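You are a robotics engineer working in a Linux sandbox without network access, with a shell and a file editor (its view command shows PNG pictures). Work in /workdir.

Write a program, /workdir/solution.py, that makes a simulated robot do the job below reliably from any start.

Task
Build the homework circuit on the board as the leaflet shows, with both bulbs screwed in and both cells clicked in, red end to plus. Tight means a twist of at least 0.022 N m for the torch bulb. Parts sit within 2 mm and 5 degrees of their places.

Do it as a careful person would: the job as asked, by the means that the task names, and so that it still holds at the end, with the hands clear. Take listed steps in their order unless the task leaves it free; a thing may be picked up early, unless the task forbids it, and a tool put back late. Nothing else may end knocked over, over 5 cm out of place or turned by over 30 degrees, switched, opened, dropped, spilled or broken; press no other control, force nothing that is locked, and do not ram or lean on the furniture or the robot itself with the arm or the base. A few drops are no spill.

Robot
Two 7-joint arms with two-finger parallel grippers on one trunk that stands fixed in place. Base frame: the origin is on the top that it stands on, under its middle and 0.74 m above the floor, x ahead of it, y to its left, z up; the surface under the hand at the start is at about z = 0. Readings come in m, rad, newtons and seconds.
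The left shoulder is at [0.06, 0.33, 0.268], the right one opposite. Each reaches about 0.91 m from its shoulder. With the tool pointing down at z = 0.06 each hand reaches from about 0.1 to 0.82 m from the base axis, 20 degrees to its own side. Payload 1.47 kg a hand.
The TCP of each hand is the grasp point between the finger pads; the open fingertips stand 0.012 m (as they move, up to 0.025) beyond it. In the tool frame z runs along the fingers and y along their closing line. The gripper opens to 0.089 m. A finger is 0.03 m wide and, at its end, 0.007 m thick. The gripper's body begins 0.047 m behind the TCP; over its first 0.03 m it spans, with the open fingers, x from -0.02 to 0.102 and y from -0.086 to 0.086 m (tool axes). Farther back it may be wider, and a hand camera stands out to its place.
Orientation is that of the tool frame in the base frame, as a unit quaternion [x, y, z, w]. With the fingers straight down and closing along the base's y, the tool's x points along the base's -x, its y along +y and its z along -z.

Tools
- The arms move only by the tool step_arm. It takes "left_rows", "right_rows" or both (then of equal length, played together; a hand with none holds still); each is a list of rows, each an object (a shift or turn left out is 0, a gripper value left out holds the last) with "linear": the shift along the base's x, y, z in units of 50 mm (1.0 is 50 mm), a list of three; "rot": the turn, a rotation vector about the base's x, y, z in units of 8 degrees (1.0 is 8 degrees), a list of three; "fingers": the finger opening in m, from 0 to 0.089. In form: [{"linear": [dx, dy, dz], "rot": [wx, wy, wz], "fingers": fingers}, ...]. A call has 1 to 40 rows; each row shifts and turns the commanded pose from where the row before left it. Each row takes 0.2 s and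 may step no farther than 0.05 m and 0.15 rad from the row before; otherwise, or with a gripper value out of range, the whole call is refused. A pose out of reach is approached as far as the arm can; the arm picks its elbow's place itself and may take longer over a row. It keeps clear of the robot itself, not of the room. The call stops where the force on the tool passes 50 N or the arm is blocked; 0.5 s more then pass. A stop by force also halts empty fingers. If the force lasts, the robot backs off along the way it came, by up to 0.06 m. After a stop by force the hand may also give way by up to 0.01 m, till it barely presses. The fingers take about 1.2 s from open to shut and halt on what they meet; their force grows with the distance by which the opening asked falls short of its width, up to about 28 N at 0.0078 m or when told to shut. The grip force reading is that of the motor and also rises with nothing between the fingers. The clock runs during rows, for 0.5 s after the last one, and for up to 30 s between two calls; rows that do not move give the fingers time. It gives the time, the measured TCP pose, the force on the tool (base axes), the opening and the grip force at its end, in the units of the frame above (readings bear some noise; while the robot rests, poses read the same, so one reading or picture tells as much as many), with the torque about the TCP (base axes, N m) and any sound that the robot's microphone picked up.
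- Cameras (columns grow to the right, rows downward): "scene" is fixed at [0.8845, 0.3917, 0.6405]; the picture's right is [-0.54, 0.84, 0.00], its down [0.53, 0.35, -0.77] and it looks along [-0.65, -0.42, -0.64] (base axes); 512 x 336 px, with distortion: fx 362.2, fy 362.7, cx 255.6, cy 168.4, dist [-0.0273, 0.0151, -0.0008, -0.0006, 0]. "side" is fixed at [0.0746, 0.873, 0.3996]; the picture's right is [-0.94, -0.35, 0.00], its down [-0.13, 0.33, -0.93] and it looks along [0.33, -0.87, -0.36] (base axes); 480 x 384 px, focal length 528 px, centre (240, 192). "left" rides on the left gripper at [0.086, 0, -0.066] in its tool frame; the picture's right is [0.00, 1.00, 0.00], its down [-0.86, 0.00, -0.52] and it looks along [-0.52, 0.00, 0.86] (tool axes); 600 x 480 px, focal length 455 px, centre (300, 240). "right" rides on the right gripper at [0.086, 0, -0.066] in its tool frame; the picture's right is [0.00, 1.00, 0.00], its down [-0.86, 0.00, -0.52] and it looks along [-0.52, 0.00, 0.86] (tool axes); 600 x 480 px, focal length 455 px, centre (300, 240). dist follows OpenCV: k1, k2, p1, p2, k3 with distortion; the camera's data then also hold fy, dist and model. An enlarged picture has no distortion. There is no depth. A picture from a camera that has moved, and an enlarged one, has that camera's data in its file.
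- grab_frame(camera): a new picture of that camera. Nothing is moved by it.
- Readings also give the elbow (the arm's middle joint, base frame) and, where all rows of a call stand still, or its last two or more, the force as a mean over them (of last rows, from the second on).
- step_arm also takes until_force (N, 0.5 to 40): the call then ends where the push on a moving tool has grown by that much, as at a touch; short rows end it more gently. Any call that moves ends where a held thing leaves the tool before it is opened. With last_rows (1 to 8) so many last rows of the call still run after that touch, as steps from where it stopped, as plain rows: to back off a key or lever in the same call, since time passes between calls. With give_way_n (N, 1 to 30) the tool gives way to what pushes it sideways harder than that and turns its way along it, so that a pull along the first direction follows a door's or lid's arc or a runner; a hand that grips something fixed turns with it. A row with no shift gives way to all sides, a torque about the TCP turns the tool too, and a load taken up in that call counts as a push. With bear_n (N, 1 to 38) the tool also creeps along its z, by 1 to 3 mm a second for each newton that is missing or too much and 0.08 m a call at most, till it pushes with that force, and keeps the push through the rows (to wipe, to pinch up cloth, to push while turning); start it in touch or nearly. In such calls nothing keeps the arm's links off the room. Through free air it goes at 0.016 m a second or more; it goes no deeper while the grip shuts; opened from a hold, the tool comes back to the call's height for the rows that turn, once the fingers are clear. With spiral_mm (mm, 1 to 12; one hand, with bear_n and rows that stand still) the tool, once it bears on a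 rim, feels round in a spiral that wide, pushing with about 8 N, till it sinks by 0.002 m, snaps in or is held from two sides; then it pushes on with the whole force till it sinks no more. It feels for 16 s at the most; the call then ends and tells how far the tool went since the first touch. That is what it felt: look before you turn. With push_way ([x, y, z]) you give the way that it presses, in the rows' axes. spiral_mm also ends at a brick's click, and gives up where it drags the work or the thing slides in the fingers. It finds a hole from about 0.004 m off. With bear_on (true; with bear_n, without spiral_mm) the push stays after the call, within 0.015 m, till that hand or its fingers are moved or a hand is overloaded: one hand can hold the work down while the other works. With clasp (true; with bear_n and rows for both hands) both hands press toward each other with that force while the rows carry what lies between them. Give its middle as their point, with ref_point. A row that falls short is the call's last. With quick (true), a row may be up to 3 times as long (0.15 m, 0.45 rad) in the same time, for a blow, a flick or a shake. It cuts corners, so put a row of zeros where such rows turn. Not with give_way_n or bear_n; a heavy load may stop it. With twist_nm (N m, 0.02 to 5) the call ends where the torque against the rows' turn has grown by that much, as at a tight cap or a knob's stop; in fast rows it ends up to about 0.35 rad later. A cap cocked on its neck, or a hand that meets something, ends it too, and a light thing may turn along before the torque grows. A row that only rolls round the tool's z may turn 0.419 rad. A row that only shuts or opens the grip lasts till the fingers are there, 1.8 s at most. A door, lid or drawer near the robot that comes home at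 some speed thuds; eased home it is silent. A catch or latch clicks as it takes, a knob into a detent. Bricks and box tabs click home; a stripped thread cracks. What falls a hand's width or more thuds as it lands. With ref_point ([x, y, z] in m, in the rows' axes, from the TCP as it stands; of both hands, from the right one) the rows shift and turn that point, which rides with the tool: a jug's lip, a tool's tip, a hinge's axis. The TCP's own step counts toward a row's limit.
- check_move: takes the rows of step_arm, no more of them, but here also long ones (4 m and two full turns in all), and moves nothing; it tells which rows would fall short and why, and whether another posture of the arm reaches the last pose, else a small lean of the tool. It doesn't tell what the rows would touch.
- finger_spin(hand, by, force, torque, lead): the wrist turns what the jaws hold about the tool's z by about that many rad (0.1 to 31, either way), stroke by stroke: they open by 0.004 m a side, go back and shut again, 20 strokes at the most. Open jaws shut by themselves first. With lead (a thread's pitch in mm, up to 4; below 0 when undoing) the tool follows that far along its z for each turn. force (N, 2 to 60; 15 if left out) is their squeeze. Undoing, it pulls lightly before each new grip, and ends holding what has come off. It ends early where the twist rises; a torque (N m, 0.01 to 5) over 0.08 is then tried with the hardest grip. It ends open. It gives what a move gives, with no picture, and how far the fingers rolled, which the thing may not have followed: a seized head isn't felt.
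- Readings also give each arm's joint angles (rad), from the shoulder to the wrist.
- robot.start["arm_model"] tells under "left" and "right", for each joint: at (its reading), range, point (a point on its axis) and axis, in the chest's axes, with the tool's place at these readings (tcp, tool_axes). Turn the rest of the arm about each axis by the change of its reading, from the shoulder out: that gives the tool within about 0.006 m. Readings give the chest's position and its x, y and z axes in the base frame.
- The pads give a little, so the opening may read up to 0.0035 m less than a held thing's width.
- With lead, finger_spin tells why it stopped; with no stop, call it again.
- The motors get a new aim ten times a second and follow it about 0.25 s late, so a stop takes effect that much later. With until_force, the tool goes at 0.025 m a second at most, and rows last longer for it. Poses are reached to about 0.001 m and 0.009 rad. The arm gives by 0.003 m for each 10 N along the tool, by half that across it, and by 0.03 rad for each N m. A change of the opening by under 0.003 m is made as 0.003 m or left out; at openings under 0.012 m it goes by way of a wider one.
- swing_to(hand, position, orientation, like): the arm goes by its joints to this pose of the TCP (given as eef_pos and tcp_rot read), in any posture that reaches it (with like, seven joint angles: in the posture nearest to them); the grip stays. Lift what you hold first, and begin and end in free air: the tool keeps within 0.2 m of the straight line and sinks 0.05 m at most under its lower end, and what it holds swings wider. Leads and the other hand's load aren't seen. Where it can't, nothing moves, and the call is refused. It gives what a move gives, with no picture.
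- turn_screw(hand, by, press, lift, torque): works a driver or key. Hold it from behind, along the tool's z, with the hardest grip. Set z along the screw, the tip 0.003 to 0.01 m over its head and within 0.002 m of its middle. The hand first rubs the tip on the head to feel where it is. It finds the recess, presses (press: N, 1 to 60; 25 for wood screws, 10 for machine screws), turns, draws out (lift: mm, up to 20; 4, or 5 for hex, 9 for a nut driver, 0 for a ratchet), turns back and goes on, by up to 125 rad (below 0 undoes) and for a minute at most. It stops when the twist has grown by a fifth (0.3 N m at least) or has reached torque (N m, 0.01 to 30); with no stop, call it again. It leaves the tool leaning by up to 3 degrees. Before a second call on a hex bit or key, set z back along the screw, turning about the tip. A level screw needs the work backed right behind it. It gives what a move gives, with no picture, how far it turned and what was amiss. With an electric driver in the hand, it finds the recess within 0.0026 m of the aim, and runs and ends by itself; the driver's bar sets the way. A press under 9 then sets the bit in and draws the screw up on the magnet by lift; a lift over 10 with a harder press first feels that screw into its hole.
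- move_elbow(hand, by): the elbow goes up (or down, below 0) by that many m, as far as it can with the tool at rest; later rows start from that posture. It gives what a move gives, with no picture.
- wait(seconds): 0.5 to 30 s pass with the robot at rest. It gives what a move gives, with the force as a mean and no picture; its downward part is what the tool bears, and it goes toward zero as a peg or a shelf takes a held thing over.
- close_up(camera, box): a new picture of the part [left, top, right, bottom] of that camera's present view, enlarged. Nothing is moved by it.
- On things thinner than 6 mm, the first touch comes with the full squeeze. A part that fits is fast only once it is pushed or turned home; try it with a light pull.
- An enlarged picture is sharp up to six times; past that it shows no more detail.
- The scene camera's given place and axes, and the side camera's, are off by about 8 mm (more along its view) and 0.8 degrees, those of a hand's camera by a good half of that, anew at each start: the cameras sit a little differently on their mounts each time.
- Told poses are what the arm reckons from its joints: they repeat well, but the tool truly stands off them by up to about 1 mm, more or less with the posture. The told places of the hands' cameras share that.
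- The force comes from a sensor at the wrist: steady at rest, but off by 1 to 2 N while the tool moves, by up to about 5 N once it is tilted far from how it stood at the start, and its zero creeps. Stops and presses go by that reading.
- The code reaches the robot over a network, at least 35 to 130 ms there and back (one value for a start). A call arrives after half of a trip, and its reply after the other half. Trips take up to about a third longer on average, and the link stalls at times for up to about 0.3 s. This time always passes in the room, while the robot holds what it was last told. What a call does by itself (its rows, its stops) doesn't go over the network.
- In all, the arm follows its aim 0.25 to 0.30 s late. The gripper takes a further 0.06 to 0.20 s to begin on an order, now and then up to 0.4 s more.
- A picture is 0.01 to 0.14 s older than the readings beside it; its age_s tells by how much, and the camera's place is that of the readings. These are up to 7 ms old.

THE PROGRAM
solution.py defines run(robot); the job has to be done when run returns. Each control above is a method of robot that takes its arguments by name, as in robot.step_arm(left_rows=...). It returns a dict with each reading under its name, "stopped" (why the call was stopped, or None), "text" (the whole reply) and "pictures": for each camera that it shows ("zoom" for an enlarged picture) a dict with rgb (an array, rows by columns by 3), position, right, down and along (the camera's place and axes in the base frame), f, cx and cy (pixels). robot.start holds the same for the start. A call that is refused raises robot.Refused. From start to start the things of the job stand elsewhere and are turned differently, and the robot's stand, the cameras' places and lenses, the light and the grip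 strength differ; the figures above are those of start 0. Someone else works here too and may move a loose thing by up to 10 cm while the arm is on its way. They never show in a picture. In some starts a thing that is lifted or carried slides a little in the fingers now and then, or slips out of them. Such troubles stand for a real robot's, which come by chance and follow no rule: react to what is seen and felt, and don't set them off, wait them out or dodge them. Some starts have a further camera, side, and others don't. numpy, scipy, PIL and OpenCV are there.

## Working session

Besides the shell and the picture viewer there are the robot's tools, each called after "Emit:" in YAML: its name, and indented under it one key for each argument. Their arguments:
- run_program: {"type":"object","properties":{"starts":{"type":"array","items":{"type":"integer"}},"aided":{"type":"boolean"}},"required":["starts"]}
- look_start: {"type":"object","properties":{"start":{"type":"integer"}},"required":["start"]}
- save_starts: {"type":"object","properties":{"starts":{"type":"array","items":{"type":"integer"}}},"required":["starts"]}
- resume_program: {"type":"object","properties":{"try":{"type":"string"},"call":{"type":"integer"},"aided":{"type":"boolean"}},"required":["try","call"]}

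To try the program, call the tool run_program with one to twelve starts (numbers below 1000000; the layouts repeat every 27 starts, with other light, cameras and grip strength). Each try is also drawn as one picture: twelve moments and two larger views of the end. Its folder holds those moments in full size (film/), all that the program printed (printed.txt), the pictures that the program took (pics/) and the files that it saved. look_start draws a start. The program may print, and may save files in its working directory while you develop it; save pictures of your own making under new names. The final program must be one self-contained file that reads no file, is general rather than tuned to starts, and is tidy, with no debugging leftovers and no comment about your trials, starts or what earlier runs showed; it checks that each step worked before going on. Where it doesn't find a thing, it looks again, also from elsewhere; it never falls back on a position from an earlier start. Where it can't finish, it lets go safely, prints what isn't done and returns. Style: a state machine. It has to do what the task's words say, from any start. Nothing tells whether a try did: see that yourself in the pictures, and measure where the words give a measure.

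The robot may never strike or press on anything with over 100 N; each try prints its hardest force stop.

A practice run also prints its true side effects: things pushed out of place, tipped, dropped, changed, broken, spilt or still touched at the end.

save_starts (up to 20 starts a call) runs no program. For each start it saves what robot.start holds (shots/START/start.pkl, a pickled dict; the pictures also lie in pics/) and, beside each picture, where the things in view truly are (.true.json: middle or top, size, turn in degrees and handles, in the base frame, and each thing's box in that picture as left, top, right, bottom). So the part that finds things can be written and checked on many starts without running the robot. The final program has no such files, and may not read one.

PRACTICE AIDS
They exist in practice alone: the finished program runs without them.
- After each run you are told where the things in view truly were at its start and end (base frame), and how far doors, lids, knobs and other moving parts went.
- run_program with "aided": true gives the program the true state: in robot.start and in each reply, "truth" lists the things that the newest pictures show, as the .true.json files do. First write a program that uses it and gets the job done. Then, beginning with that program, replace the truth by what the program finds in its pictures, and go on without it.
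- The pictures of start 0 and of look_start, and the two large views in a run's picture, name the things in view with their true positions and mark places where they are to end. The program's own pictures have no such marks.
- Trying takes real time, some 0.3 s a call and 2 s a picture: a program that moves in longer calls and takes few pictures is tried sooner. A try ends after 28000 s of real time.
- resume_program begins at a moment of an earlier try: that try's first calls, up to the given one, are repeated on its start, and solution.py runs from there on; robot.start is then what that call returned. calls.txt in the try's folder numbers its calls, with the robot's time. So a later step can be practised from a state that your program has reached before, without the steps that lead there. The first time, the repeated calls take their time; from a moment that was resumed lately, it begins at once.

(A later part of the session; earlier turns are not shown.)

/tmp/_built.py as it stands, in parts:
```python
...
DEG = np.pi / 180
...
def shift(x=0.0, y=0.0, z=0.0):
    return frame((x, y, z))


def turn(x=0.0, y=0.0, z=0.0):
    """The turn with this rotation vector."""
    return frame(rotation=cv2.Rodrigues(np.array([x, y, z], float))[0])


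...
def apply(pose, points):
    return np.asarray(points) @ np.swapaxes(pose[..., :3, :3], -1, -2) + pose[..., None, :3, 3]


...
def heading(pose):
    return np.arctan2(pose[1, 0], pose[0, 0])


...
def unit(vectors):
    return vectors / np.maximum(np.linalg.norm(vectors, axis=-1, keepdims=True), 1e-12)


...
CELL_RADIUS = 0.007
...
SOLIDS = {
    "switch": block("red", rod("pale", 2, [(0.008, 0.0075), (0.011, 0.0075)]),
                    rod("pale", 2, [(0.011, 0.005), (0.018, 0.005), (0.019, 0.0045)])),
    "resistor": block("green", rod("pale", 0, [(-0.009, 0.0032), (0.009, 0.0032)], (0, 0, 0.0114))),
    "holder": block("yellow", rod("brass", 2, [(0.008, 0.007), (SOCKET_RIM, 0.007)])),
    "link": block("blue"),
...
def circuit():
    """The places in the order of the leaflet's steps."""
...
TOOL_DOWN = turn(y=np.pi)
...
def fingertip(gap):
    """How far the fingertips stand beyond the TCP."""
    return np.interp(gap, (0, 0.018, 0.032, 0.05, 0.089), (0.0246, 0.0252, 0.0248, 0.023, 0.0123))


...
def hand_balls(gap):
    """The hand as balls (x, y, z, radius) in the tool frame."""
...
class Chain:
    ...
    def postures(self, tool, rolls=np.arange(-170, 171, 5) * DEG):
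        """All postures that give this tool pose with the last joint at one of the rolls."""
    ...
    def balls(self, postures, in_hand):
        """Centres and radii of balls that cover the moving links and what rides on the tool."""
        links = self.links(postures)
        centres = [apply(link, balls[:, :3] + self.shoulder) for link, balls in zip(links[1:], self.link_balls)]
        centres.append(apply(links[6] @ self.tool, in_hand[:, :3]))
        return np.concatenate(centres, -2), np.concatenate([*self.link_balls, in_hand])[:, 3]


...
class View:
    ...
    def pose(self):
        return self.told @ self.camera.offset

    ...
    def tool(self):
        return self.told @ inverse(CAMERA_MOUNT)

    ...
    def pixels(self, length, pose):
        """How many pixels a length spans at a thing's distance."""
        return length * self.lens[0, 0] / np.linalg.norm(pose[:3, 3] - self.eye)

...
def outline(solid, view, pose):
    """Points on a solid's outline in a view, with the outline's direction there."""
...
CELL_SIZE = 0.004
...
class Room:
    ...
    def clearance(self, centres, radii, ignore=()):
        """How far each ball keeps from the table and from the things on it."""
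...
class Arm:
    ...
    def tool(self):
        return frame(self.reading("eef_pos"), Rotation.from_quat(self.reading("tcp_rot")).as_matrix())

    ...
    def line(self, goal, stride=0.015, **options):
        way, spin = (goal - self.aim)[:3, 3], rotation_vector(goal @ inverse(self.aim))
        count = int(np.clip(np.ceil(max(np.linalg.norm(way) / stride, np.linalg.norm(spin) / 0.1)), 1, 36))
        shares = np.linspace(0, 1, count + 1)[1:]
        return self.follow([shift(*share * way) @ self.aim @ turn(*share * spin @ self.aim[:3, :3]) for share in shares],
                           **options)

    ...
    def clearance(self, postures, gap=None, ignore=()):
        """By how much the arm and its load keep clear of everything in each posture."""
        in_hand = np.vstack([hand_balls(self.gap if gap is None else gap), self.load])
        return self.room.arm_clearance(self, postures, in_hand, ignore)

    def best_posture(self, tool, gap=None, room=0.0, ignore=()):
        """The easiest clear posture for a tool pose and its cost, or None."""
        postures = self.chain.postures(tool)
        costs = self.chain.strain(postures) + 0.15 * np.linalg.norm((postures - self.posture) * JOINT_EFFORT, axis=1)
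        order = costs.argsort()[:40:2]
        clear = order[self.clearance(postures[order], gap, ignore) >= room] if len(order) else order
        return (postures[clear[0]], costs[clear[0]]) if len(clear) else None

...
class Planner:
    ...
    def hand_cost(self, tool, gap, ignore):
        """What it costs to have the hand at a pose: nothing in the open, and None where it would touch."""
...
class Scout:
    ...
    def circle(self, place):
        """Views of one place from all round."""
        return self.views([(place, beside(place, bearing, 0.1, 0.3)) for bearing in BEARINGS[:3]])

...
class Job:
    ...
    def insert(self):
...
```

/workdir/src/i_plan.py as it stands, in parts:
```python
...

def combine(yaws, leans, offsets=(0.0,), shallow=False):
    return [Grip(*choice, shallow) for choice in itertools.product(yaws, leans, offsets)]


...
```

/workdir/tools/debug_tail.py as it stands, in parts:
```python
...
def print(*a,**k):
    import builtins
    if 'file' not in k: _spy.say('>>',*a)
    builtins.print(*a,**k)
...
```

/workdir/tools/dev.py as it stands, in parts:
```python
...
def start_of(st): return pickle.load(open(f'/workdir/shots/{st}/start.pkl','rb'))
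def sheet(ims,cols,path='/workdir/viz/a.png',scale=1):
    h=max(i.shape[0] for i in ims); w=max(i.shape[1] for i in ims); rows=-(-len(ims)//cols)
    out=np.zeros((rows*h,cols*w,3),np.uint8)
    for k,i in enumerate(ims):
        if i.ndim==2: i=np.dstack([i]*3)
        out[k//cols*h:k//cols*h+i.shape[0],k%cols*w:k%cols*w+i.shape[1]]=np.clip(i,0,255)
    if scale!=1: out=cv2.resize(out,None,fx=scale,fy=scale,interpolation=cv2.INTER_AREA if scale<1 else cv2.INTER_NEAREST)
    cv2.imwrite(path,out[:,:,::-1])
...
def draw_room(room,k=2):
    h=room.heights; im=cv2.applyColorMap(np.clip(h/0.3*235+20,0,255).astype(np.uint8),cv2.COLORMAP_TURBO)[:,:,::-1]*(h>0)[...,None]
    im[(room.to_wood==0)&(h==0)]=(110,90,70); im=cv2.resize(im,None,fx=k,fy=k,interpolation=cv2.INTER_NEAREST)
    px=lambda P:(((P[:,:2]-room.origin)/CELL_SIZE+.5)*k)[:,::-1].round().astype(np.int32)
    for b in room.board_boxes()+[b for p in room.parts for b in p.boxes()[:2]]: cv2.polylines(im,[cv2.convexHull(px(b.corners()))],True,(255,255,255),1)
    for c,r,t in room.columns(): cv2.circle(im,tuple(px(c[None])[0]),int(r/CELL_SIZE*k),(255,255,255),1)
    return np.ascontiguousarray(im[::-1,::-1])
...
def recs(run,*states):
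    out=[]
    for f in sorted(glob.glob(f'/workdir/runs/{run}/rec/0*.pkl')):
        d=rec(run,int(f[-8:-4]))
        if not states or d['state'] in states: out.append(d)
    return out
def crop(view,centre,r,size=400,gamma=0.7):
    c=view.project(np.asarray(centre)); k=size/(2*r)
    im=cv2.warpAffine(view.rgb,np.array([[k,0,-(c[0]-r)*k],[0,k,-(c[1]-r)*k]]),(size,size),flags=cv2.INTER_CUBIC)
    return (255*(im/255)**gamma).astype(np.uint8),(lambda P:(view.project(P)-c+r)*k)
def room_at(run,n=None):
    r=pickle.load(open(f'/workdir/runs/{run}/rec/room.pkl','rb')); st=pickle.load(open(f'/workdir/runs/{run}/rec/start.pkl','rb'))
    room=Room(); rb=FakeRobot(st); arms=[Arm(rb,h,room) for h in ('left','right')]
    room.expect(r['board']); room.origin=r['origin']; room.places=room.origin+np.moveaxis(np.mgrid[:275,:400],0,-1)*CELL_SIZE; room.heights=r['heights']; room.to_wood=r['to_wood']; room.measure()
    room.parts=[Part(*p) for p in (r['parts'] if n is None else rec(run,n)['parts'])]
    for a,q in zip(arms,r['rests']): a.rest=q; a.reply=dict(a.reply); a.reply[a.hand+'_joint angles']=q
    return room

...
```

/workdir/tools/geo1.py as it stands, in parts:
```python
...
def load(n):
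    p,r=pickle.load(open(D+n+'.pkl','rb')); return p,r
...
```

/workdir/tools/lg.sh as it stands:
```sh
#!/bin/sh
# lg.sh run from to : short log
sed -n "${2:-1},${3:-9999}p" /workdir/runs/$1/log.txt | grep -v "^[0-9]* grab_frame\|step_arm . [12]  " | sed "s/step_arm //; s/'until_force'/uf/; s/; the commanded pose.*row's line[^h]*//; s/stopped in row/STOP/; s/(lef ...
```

```bash
cd /workdir && cat > /tmp/t.py <<'E'
import sys,re; sys.path.insert(0,'/workdir/tools')
from dev import *
from scipy.optimize import least_squares
D=pickle.load(open('/tmp/D.pkl','rb'))
P=np.array([d[2] for d in D]); B=np.array([d[3] for d in D]); G=np.array([d[0] for d in D]); own=np.array([d[1] for d in D])
def parts(p):
    out=[]
    def dist(c,R):
        w=np.einsum('nij,nj->ni',P[:,:3,:3],c)+P[:,:3,3]
        return np.linalg.norm(w[:,:2]-B[:,:2],axis=1)-R
    o=np.ones(len(G))
    for s in(1,-1):
        out.append(dist(np.stack([0*o,s*(p[0]+p[1]*G),p[2]*o],1),p[3]))
        out.append(dist(np.stack([0*o,s*(p[4]+p[5]*G),p[6]*o],1),p[7]))
    out.append(dist(np.stack([p[8]*o,0*o,p[9]*o],1),p[10]))
    out.append(dist(np.stack([p[11]*o,0*o,p[12]*o],1),p[13]))
    return np.array(out)
f=lambda p:parts(p).min(0)
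rng=np.random.default_rng(0); best=None
p0=np.array([0.005,0.5,0.01,0.09, 0.04,0.3,-0.05,0.09, 0.09,-0.07,0.08, -0.0,-0.09,0.11])
for k in range(40):
    r=least_squares(f,p0+rng.normal(size=14)*0.01*(k>0),loss='cauchy',f_scale=0.0015)
    if best is None or r.cost<best.cost: best=r
np.set_printoptions(precision=4); print(best.x); e=f(best.x); k=parts(best.x).argmin(0)
for i in range(6): print(i,(k==i).sum(),np.percentile(e[k==i],[0,10,50,90,100]) if (k==i).any() else '')
for o in(0,1): print(o,np.percentile(e[own==o],[0,5,25,50,75,95,100]))
for g in(0.027,0.059): print(g,np.percentile(e[G==g],[0,5,25,50,75,95,100]))
E
python /tmp/t.py
```

```text
[-0.002   0.6007  0.0266  0.0838  0.0328  0.3572 -0.0471  0.0964  0.0848 -0.0795  0.0915  0.0029 -0.0979  0.1247]
0 74 [-0.0239 -0.01   -0.0005  0.0093  0.0807]
1 41 [-0.0151 -0.0097 -0.0005  0.0065  0.0088]
2 75 [-0.0189 -0.0075  0.      0.009   0.0147]
3 56 [-0.0131 -0.0063  0.0048  0.0356  0.0791]
4 115 [-0.0104 -0.0051  0.0003  0.0072  0.0463]
5 10 [-0.0014 -0.0003  0.0001  0.0506  0.0669]
0 [-0.0239 -0.0139 -0.0054 -0.0014  0.0024  0.0089  0.0807]
1 [-0.0153 -0.0075 -0.0014  0.0014  0.0074  0.035   0.0669]
0.027 [-0.0239 -0.0106 -0.0035  0.0003  0.0051  0.0173  0.0669]
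0.059 [-0.0221 -0.0101 -0.0035  0.0002  0.0048  0.0326  0.0807]
```

```bash
cd /workdir && cat >> /tmp/t.py <<'E'
import matplotlib; matplotlib.use('Agg'); import matplotlib.pyplot as plt
fig,ax=plt.subplots(2,3,figsize=(14,8))
for j,(names,sel) in enumerate((('tip',lambda d:hand_balls(d[0])[d[4],3]<0.007),('link',lambda d:hand_balls(d[0])[d[4],3]==0.012),('cam',lambda d:hand_balls(d[0])[d[4],3]==0.022))):
  for o in(0,1):
    S=[d for d in D if sel(d) and d[1]==o]
    c=np.array([apply(d[2],hand_balls(d[0])[d[4]:d[4]+1,:3])[0]-d[3]*(1,1,0) for d in S]); dd=np.array([d[5] for d in S]); u=unit(c[:,:2])*dd[:,None]
    ax[0,j].scatter(u[:,0],u[:,1],c=c[:,2],marker='ox'[o],vmin=0,vmax=0.2,cmap='jet'); ax[0,j].set_aspect(1); ax[0,j].set_title(names); ax[0,j].set_xlim(-.02,.12); ax[0,j].set_ylim(-.11,.11); ax[0,j].grid(True)
    ax[1,j].scatter(dd,c[:,2],marker='ox'[o]); ax[1,j].set_xlim(0.04,.12); ax[1,j].grid(True)
plt.tight_layout(); plt.savefig('viz/a.png',dpi=70)
E
python /tmp/t.py >/dev/null
```

```text
Traceback (most recent call last):
  File "/tmp/t.py", line 28, in <module>
    import matplotlib; matplotlib.use('Agg'); import matplotlib.pyplot as plt
    ^^^^^^^^^^^^^^^^^
ModuleNotFoundError: No module named 'matplotlib'
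```

View /workdir/viz/a.png

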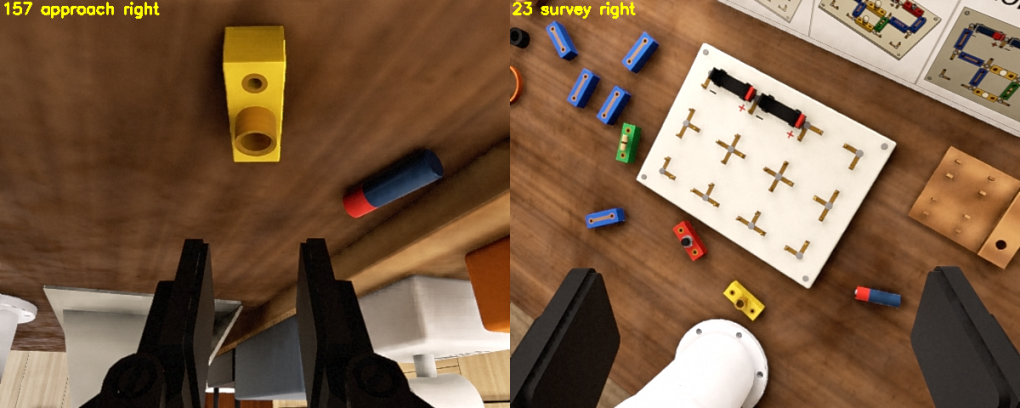

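```bash
cd /workdir && cat > /tmp/t.py <<'E'
import sys,re; sys.path.insert(0,'/workdir/tools')
from dev import *
D=pickle.load(open('/tmp/D.pkl','rb')); top=[];bot=[]
for names,sel in (('tip',lambda d:hand_balls(d[0])[d[4],3]<0.007),('link',lambda d:hand_balls(d[0])[d[4],3]==0.012),('cam',lambda d:hand_balls(d[0])[d[4],3]==0.022)):
    A=np.full((400,330,3),255,np.uint8); Bm=A.copy()
    for r in (0.06,0.08): cv2.circle(A,(60,200),int(r*2000),(200,200,200),1); cv2.line(Bm,(int((r-0.03)*3500),0),(int((r-0.03)*3500),400),(200,200,200),1)
    for z in (0.05,0.1,0.15): cv2.line(Bm,(0,int(395-z*1900)),(330,int(395-z*1900)),(200,200,200),1)
    for d in filter(sel,D):
        c=apply(d[2],hand_balls(d[0])[d[4]:d[4]+1,:3])[0]-d[3]*(1,1,0); u=unit(c[:2])*d[5]; col=(255,0,0) if d[1] else (0,0,255)
        cv2.circle(A,(int(60+u[0]*2000),int(200-u[1]*2000)),2,col,-1); cv2.circle(Bm,(int((d[5]-0.03)*3500),int(395-c[2]*1900)),2,col,-1)
    cv2.putText(A,names,(2,16),0,0.6,(0,0,0),1); top.append(A); bot.append(Bm)
sheet(top+bot,3)
E
python /tmp/t.py
```

```text
(no output)
```

View /workdir/viz/a.png

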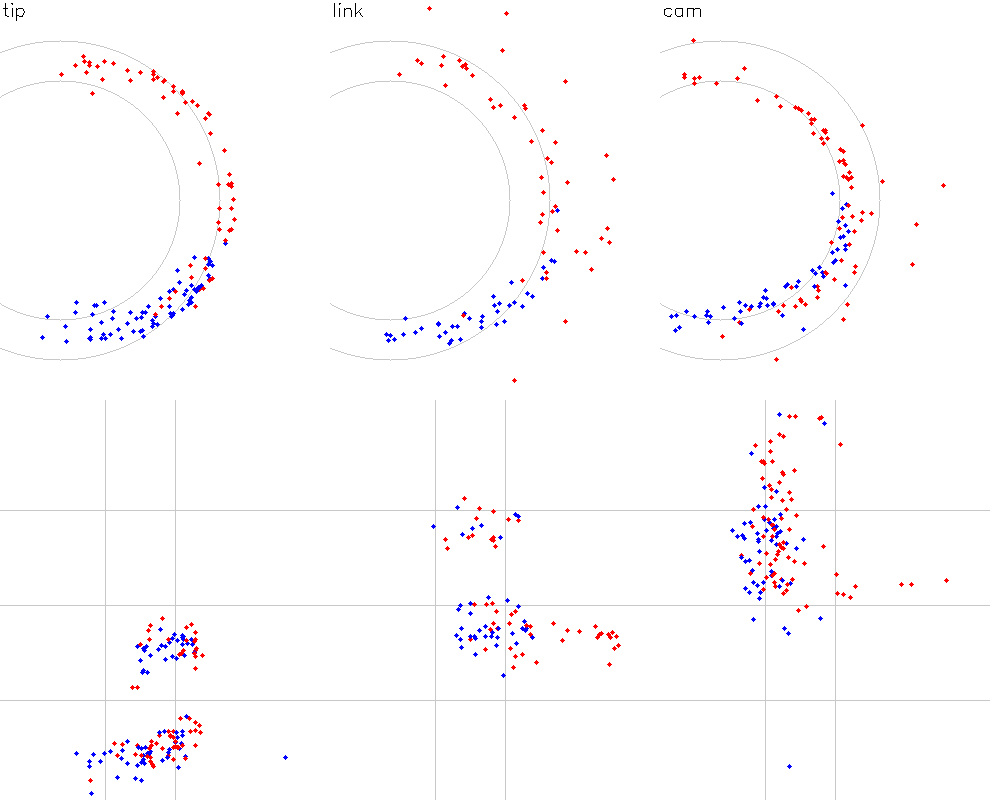

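```bash
cd /workdir && cat > /tmp/t.py <<'E'
import sys,re; sys.path.insert(0,'/workdir/tools')
from dev import *
from scipy.optimize import least_squares
D=pickle.load(open('/tmp/D.pkl','rb'))
P=np.array([d[2] for d in D]); B=np.array([d[3] for d in D]); G=np.array([d[0] for d in D]); own=np.array([d[1] for d in D])
def parts(p):
    out=[]
    def dist(c,R):
        w=np.einsum('nij,nj->ni',P[:,:3,:3],c)+P[:,:3,3]-B*(1,1,0)
        a=np.array([p[14],0,p[15]]); b=np.array([p[16],0,0.25]); t=np.clip((w-a)@(b-a)/((b-a)@(b-a)),0,1)
        return np.linalg.norm(w-a-t[:,None]*(b-a),axis=1)-R-t*p[17]
    o=np.ones(len(G))
    for s in(1,-1):
        out.append(dist(np.stack([0*o,s*(p[0]+p[1]*G),p[2]*o],1),p[3]))
        out.append(dist(np.stack([0*o,s*(p[4]+p[5]*G),p[6]*o],1),p[7]))
    out.append(dist(np.stack([p[8]*o,0*o,p[9]*o],1),p[10]))
    out.append(dist(np.stack([p[11]*o,0*o,p[12]*o],1),p[13]))
    return np.array(out)
f=lambda p:parts(p).min(0)
rng=np.random.default_rng(0); best=None
p0=np.array([0.005,0.5,0.01,0.09, 0.04,0.3,-0.05,0.09, 0.09,-0.07,0.08, -0.0,-0.09,0.11, 0.01,0.04,0,0])
for k in range(40):
    r=least_squares(f,p0+rng.normal(size=18)*0.01*(k>0),loss='cauchy',f_scale=0.0015)
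    if best is None or r.cost<best.cost: best=r
np.set_printoptions(precision=4); print(best.x); e=f(best.x); k=parts(best.x).argmin(0)
for i in range(6): print(i,(k==i).sum(),np.percentile(e[k==i],[0,10,50,90,100]) if (k==i).any() else '')
for o in(0,1): print(o,np.percentile(e[own==o],[0,5,25,50,75,95,100]))
for g in(0.027,0.059): print(g,np.percentile(e[G==g],[0,5,25,50,75,95,100]))
E
python /tmp/t.py
```

```text
[-0.0021  0.5005  0.0136  0.0873  0.0477  0.2471 -0.046   0.0807  0.0767 -0.0845  0.0969  0.01   -0.1132  0.1357  0.0181  0.057  -0.0115 -0.008 ]
0 82 [-0.0067 -0.0031 -0.0004  0.0021  0.0843]
1 33 [-0.0053 -0.0035 -0.0003  0.0028  0.0038]
2 78 [-0.0037 -0.002   0.0005  0.002   0.0071]
3 47 [-0.0032 -0.0013  0.0019  0.0277  0.0842]
4 112 [-0.0095 -0.004   0.0003  0.0081  0.034 ]
5 19 [-0.0158 -0.0045  0.0006  0.0415  0.065 ]
0 [-0.0158 -0.0052 -0.0018 -0.0002  0.0013  0.0047  0.0843]
1 [-0.0095 -0.0032 -0.0008  0.0005  0.0026  0.0277  0.065 ]
0.027 [-0.0095 -0.0042 -0.0012  0.0003  0.002   0.0115  0.065 ]
0.059 [-0.0158 -0.004  -0.0014  0.0001  0.0017  0.0265  0.0843]
```

```bash
cd /workdir && awk '/== approach/{p=0} /== approach.*bulb.*0.39[0-9]? +-0.2[56]/{p=1} p' runs/023_start37/log.txt | grep -A4 "== grasp\|== approach" | grep "== approach\|until_force\|step_arm . 1 .*gap 0.0[012]" | sed "s/Grip(yaw=/G(/; s/, shallow=False//; s/step_arm //; s/{'until_force': 4.0}//; s/stopped in row/STOP/; s/== approach t=[0-9]* bulb//; s/TABLE//; s/ -> .*//" | cut -c1-125 | head -48
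```

```text
 left G(270, lean=50, offset=0.007)  cost 4.9 [ 0.399 -0.259  0.007]
585 l 15  [0.3848, -0.248, 0.0425] F [-0.8, 0.6, -0.3] gap 0.0381 0.1 STOP 12 (left hand): the force on the tool changed by a
 left G(60, lean=-20, offset=-0.007)  cost 5.2 [ 0.399 -0.259  0.007]
620 l 15  [0.3943, -0.2497, 0.0305] F [-0.8, 0.3, -0.2] gap 0.0384 0.1 
621 l 1  [0.3959, -0.2499, 0.0344] F [-0.7, 0.4, 0.8] gap 0.0084 0.1 STOP 1 (left hand): the held thing left the tool; the co
 left G(270, lean=35, offset=0.007)  cost 3.8 [ 0.397 -0.261  0.007]
655 l 15  [0.3896, -0.2517, 0.0392] F [-0.6, 1.8, 0.1] gap 0.0384 0.0 STOP 14 (left hand): the force on the tool changed by a
 left G(90, lean=-20, offset=-0.007)  cost 4.3 [ 0.397 -0.262  0.007]
687 l 15  [0.3902, -0.2523, 0.0428] F [-1.0, 1.2, 0.6] gap 0.0384 0.0 STOP 13 (left hand): the force on the tool changed by a
 left G(255, lean=35, offset=0.007)  cost 7.3 [ 0.397 -0.261  0.007]
719 l 15  [0.393, -0.2496, 0.0372] F [-0.9, 1.5, 0.1] gap 0.0384 0.2 STOP 14 (left hand): the force on the tool changed by as
 left G(75, lean=-20, offset=-0.007)  cost 7.3 [ 0.397 -0.262  0.007]
752 l 15  [0.3921, -0.2517, 0.0418] F [-0.6, 1.2, 0.2] gap 0.0384 0.2 STOP 13 (left hand): the force on the tool changed by a
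 left G(285, lean=35, offset=0.007)  cost 8.9 [ 0.397 -0.261  0.007]
786 l 15  [0.3875, -0.2531, 0.0441] F [-0.6, 1.6, 0.0] gap 0.0384 0.1 STOP 12 (left hand): the force on the tool changed by a
 left G(90, lean=-15, offset=0.0)  cost 9.1 [ 0.397 -0.261  0.007]
819 l 15  [0.3921, -0.2603, 0.0459] F [-0.5, 1.0, -0.2] gap 0.0384 0.4 STOP 12 (left hand): the force on the tool changed by 
 left G(270, lean=35, offset=0.007)  cost 9.9 [ 0.397 -0.261  0.007]
850 l 15  [0.3902, -0.2501, 0.0385] F [-0.7, 2.1, 0.1] gap 0.0384 0.1 STOP 14 (left hand): the force on the tool changed by a
 left G(105, lean=-20, offset=-0.007)  cost 9.9 [ 0.397 -0.261  0.007]
884 l 15  [0.3861, -0.2545, 0.0452] F [-0.6, 1.0, -0.6] gap 0.0384 0.1 STOP 12 (left hand): the force on the tool changed by 
 left G(90, lean=-20, offset=-0.007)  cost 11.3 [ 0.397 -0.262  0.007]
918 l 15  [0.3901, -0.2523, 0.0427] F [-0.6, 1.0, -0.4] gap 0.0384 0.0 STOP 13 (left hand): the force on the tool changed by 
 left G(255, lean=35, offset=0.007)  cost 12.3 [ 0.397 -0.261  0.007]
951 l 15  [0.3937, -0.2493, 0.037] F [-1.3, 1.8, 0.0] gap 0.0384 0.2 STOP 15 (left hand): the force on the tool changed by as
 left G(300, lean=50, offset=0.007)  cost 12.6 [ 0.397 -0.262  0.007]
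985 l 15  [0.3821, -0.2509, 0.0482] F [-0.9, 1.4, -0.2] gap 0.0384 0.1 STOP 11 (left hand): the force on the tool changed by 
 left G(120, lean=-20, offset=-0.007)  cost 12.7 [ 0.397 -0.262  0.007]
1018 l 15  [0.388, -0.2561, 0.0479] F [-0.7, 1.9, 0.3] gap 0.0384 0.1 STOP 11 (left hand): the force on the tool changed by a
```

```bash
cd /workdir && cat > /tmp/t.py <<'E'
import sys; sys.path.insert(0,'/workdir/tools')
from dev import *
run='023_start37'; R=[r for r in recs(run,'approach','search') if 575<r['n']<700]; ims=[]
print([(r['n'],r['state']) for r in R])
b=[r for r in R if r['state']=='approach'][0]['part'][1]; print(b[:3,3],heading(b)/DEG)
A=[r for r in R if r['state']=='approach']
for r in A[:2]+[r for r in R if r['state']=='search'][:3]:
    im,px=crop(r['view'],b[:3,3],r['view'].pixels(0.06,b),400); ims.append(im)
room=room_at(run); im=draw_room(room,12); c=((b[:2,3]-room.origin)/CELL_SIZE*12).astype(int); c=np.array(im.shape[:2])-c
ims.append(im[c[0]-200:c[0]+200,c[1]-200:c[1]+200])
sheet(ims,3)
i,j=((b[:2,3]-room.origin)/CELL_SIZE).round().astype(int); print((room.heights[i-8:i+9,j-12:j+3][::-1,::-1]*1000).astype(int))
E
python /tmp/t.py
```

```text
[(583, 'approach'), (598, 'search'), (603, 'search'), (606, 'search'), (618, 'approach'), (636, 'search'), (639, 'search'), (642, 'search'), (653, 'approach'), (668, 'search'), (671, 'search'), (674, 'search'), (685, 'approach')]
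[ 0.399 -0.259  0.007] -144.9904464213221
[[  0   0   0   0   0   0   0   0  54  71 101 114 126 119 156]
 [  0   0   0   0   0   0   0   0  54  78  90 108 119 119 150]
 [  0   0   0   0   0   0   0   0  54  78  90 101 114 114 162]
 [  0   0   0   0   0   0   0   0  59  71  83 101 108 108 150]
 [  0   0   0   0   0   0   0   0  54  65  78  96 101 101 101]
 [  0   0   0   0   0   0   0   0  48  54  78  90  96  96  96]
 [  0   0   0   0   0   0   0   0  41  59  71  96  96  96  96]
 [  0   0   0   0   0   0   0   0  41  54  59  90  90  90  90]
 [  0   0   0   0   0   0   0   0   0  48  83  83  83  83  83]
 [  0   0   0   0   0   0   0   0   0  65  78  78  78  78  78]
 [  0   0   0   0   0   0   0   0   0  65  71  71  71  71  71]
 [  0   0   0   0   0   0   0   0   0   0  59  65  71  65  65]
 [  0   0   0   0   0   0   0   0   0   0   0   0   0  65  65]
 [  0   0   0   0   0   0   0   0   0   0   0   0   0   0   0]
 [  0   0   0   0   0   0   0   0   0   0   0   0   0   0   0]
 [  0   0   0   0   0   0   0   0   0   0   0   0   0   0   0]
 [  0   0   0   0   0   0   0   0   0   0   0   0   0   0   0]]
```

View /workdir/viz/a.png

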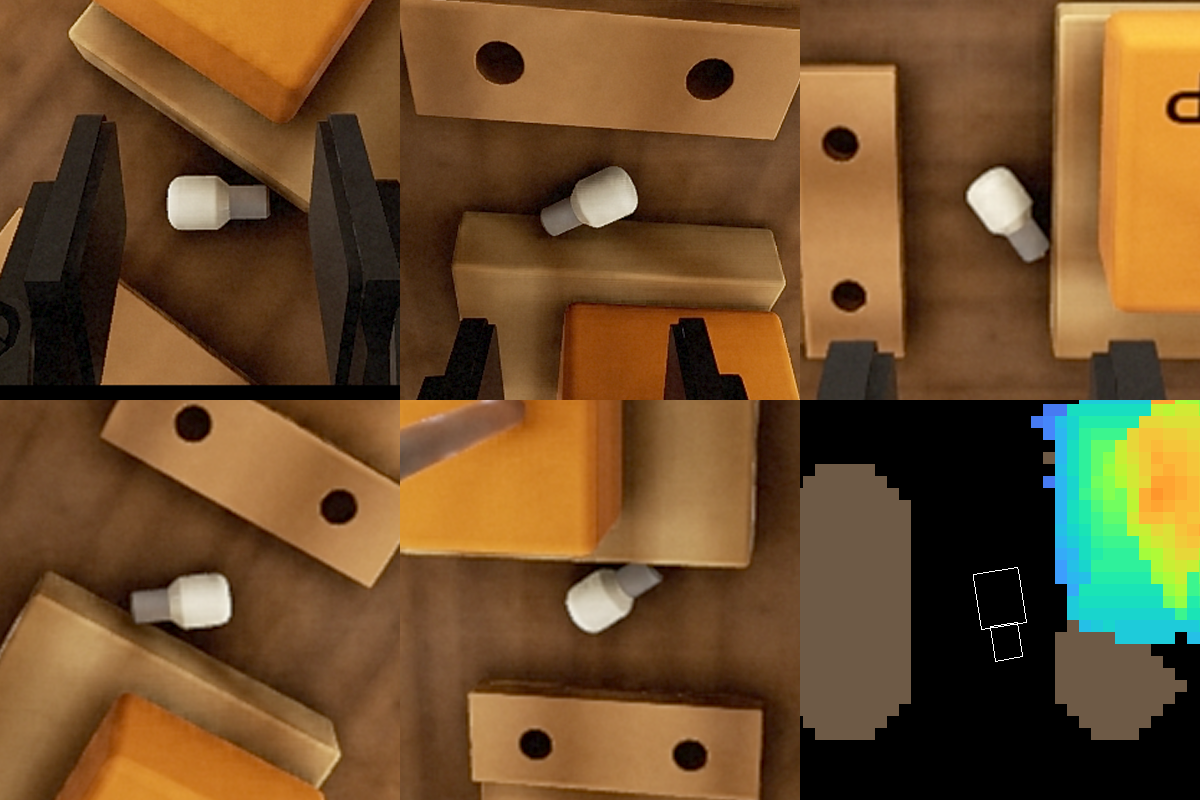

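```bash
cd /workdir && n=$(grep -n "did not go into its place" runs/023_start31/log.txt | head -1 | cut -d: -f1); W=175 tools/lg.sh 023_start31 $((n-30)) $((n+45)) | grep -v "swing\|board share"
```

```text
485 l 7  [0.1599, -0.1199, 0.0836] F [0.0, 0.2, 0.4] gap 0.0241 0.1 
== choose t=863
== approach t=865 bulb left G(180, 50, 0.0) slot cost 2.0 [ 0.16  -0.12   0.007] -> [ 0.314 -0.08   0.048]
   part bulb hits 47/47 sure 1.00 moved [ 1.1 -0.3  0. ] [ 0.  -0.  -0.5] err [ 6.2 -3.3  0.3] yaw 149.5/40.0
== grasp t=876
493 l 15 {uf: 4.0} [0.1672, -0.1242, 0.0293] F [0.3, 0.2, 0.2] gap 0.0241 0.1 
497 l 7  [0.1677, -0.1243, 0.0849] F [0.3, 0.2, 0.0] gap 0.0143 16.3 
== carry t=889
== align t=899
   part bulb hits 18/33 sure 0.46 moved [-0.4  0.2  0. ] [ 0. -0. -0.] err [1.9 0.5 8.7] yaw 171.7/-29.0
   part bulb hits 23/39 sure 0.54 moved [1.9 0.1 1.2] [ 0. -0. -0.] err [3.  0.  6.5] yaw 172.2/-29.0
501 l 10 {uf: 4.0} [0.3371, -0.0877, 0.0806] F [0.1, 0.7, -0.1] gap 0.014 15.7 
   part bulb hits 13/33 sure 0.39 moved [0.1 0.2 0. ] [-0. -0.  0.] err [1.8 0.7 7.6] yaw -115.4/-29.0
   part bulb hits 19/33 sure 0.58 moved [1.1 0.  7.8] [-0.  0.  0.] err [ 9.  -2.2  6.7] yaw -115.4/-29.0
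503 l 4 {uf: 4.0} [0.3295, -0.0852, 0.0765] F [0.2, 0.4, -0.2] gap 0.014 15.6 
== insert t=908
504 l 19 {uf: 4.0} [0.3299, -0.0853, 0.069] F [0.0, 0.4, 0.5] gap 0.014 15.6 STOP 11 forcehe tool got
505 l 3 {'bear_n': 6, 'spiral_mm': 3, 'push_way': [0, 0, -1]} [0.3274, -0.0869, 0.0689] F [1.5, -1.2, 5.2] gap 0.0143 15.7  the left tool went since the first touch: [-0.0026,
>> insert: the bulb did not go into its place
== recover t=951
506 l 4  [0.3266, -0.0852, 0.0961] F [0.4, 0.2, -0.4] gap 0.0143 16.1 
== carry t=953
== align t=954
   part bulb hits 24/33 sure 0.66 moved [-0.3 -0.  -0. ] [-0.  0. -0.] err [ 8.8 -2.3  6.4] yaw 124.5/-29.0
   part bulb hits 27/39 sure 0.56 moved [ 0.5  0.4 -7.1] [-0. -0. -0.] err [2.2 0.6 5.6] yaw 133.2/-29.0
509 l 10 {uf: 4.0} [0.3302, -0.0854, 0.0809] F [0.2, 0.3, -0.3] gap 0.0143 15.4 
   part bulb hits 12/33 sure 0.36 moved [ 0.5  0.  -0. ] [-0.  0.  0.] err [ 8.3 -1.5  5.4] yaw -100.5/-29.0
   part bulb hits 21/34 sure 0.62 moved [-0.4 -0.   1.3] [-0.  0.  0.] err [ 9.6 -2.1  6.4] yaw -100.4/-29.0
511 l 3 {uf: 4.0} [0.3275, -0.0845, 0.0773] F [0.1, 0.4, -0.3] gap 0.0143 15.4 
== insert t=963
512 l 19 {uf: 4.0} [0.3276, -0.0849, 0.0686] F [0.2, 0.4, 0.3] gap 0.0143 16.2 STOP 12 forcehe tool got
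513 l 3 {'bear_n': 6, 'spiral_mm': 6, 'push_way': [0, 0, -1]} [0.3258, -0.0831, 0.0577] F [-0.2, 0.1, 1.0] gap 0.0143 15.8 STOP 3 it sank and bears again, or is held from two 
516 l 7  [0.3254, -0.0831, 0.1125] F [-0.3, 0.4, -0.4] gap 0.0244 0.0 
== screw t=995
521 l 15 {uf: 4.0} [0.3146, -0.0803, 0.0738] F [-0.2, 0.2, 0.1] gap 0.0244 0.0 
522 finger_spin l 0 {'by': 16, 'force': 20, 'torque': 0.06, 'lead': 1.8} [0.3146, -0.0803, 0.0738] F [0.1, 0.1, 0.1] gap 0.0 21.1 the jaws are shut, and hold nothing fingers r
523 l 7  [0.3148, -0.0801, 0.1291] F [-0.1, 0.1, -0.2] gap 0.0 21.0 
>> the bulb did not get tight: the jaws are shut, and hold nothing
== search t=1007
   height bulb None
== choose t=1033
== approach t=1043 bulb right G(0, 0, 0.0, shallow=T) TABLE cost 2.3 [ 0.338 -0.344  0.011] -> [ 0.42  -0.32   0.007]
   part bulb hits 42/42 sure 1.00 moved [-0.   0.6  0.1] [ 0.  -0.1 -0.6] err [ 0.5  5.9 -0.7] yaw -101.2/79.0
```

```bash
cd /workdir && cat > /tmp/t.py <<'E'
import sys; sys.path.insert(0,'/workdir/tools')
from dev import *
ims=[]
def one(r,hold):
    v=r['view']; pose=v.tool@hold; im,px=crop(v,(pose@shift(0.006))[:3,3],85,380,0.55)
    for s in SOLIDS['bulb']:
        for q in px(apply(pose,outline(s,v,pose)[0])): cv2.circle(im,tuple(q.round().astype(int)),1,(0,255,0),-1)
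    cv2.putText(im,str(r['n']),(2,16),0,0.6,(255,255,0),1); return im
R=[r for r in recs('023_start31','align') if r['part'][0]=='bulb']; h=R[0]['hold']
ims=[one(r,h) for r in R[:4]]
for run in('023_start29','023_start40'):
    R=[r for r in recs(run,'align') if r['part'][0]=='bulb']; ims+=[one(r,R[0]['hold']) for r in R[:2]]
sheet(ims,4,scale=0.9)
E
python /tmp/t.py
```

```text
(no output)
```

View /workdir/viz/a.png

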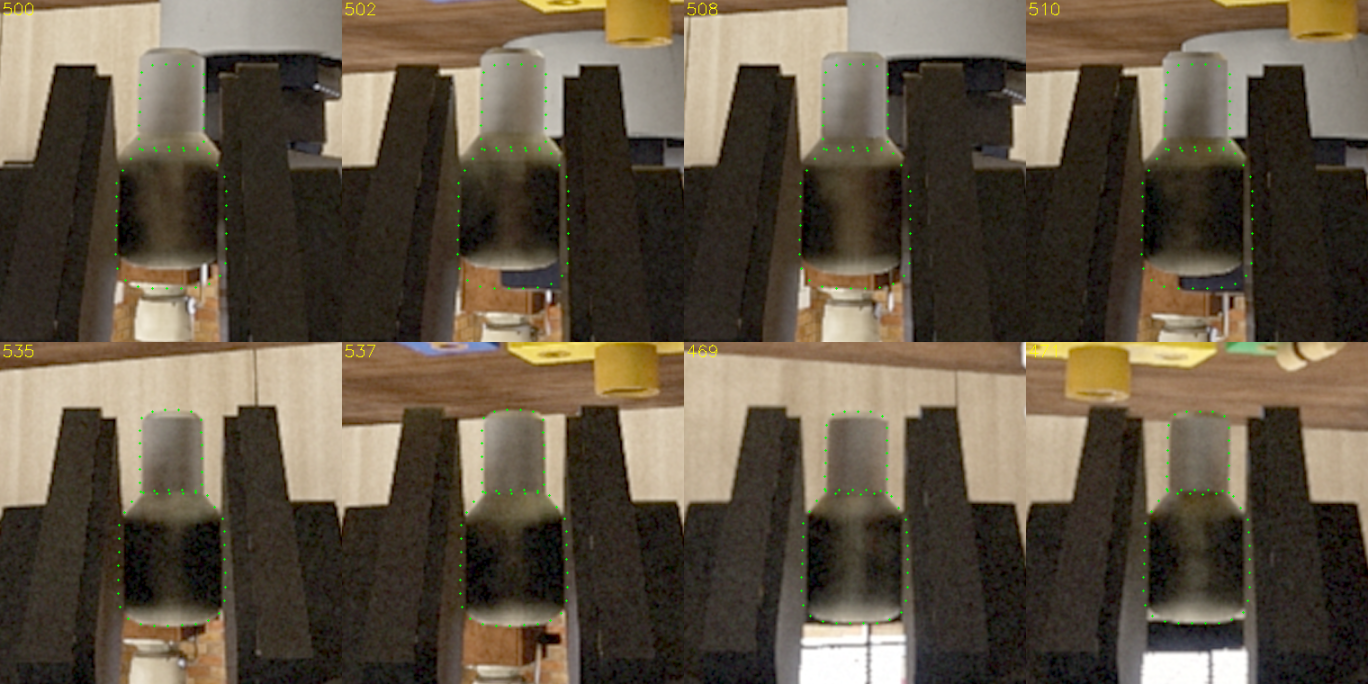

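```bash
cd /workdir
grep -n "== approach" runs/023_start41/log.txt | tail -2 | cut -c1-150; cat > /tmp/t.py <<'E'
import sys; sys.path.insert(0,'/workdir/tools')
from dev import *
run='023_start41'; room=room_at(run); P=Planner(room); sl=circuit()[9]; seat=room.board@sl.pose
p=min(room.parts,key=lambda p:np.linalg.norm(p.pose[:3,3]-seat[:3,3]))
for yaw in heading(seat)+np.array([0,np.pi]):
    T=shift(*seat[:3,3])@shift(z=CELL_RADIUS+fingertip(0))@turn(z=yaw)@TOOL_DOWN; b=hand_balls(0); c=apply(T,b[:,:3]); cl=room.clearance(c,b[:,3],(p,)); print(cl.min(),b[cl.argmin()],c[cl.argmin()],P.hand_cost(T,0,(p,)))
    for a in room.arms:
        Q=a.chain.postures(T)
        if len(Q): k=a.clearance(Q,0,(p,)); i=k.argmax(); cs,r=a.chain.balls(Q[i:i+1],b); cl=room.clearance(cs,r,(p,))[0]; print(a.hand,len(Q),k.max(),cl.argmin(),cs[0,cl.argmin()],a.best_posture(T,0,0.0008,(p,)))
sheet([draw_room(room,2)],1)
E
python /tmp/t.py
```

```text
350:== approach t=476 link left Grip(yaw=180, lean=0, offset=0.0, shallow=False) slot cost 0.7 [0.36  0.7   0.008] -> [0.351 0.415 0.02 ]
386:== approach t=516 cell left Grip(yaw=180, lean=0, offset=0.0, shallow=False) slot cost 1.8 [0.284 0.12  0.007] -> [0.386 0.52  0.023]
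0.0020000000000000013 [-0.013 -0.004  0.022  0.004] [0.382 0.507 0.033] 0.39999999999999947
left 79 0.0020394424723209066 31 [0.383 0.532 0.033] (array([-0.623,  0.036,  0.094,  2.581, -0.007,  0.525,  1.047]), np.float64(0.1797102134257238))
0.0020000000000000013 [-0.013 -0.004  0.022  0.004] [0.389 0.532 0.033] 0.39999999999999947
left 85 0.002039467642242137 23 [0.39  0.532 0.033] (array([-0.628,  0.036,  0.098,  2.581, -0.007,  0.525, -2.094]), np.float64(0.198385065695471))
```

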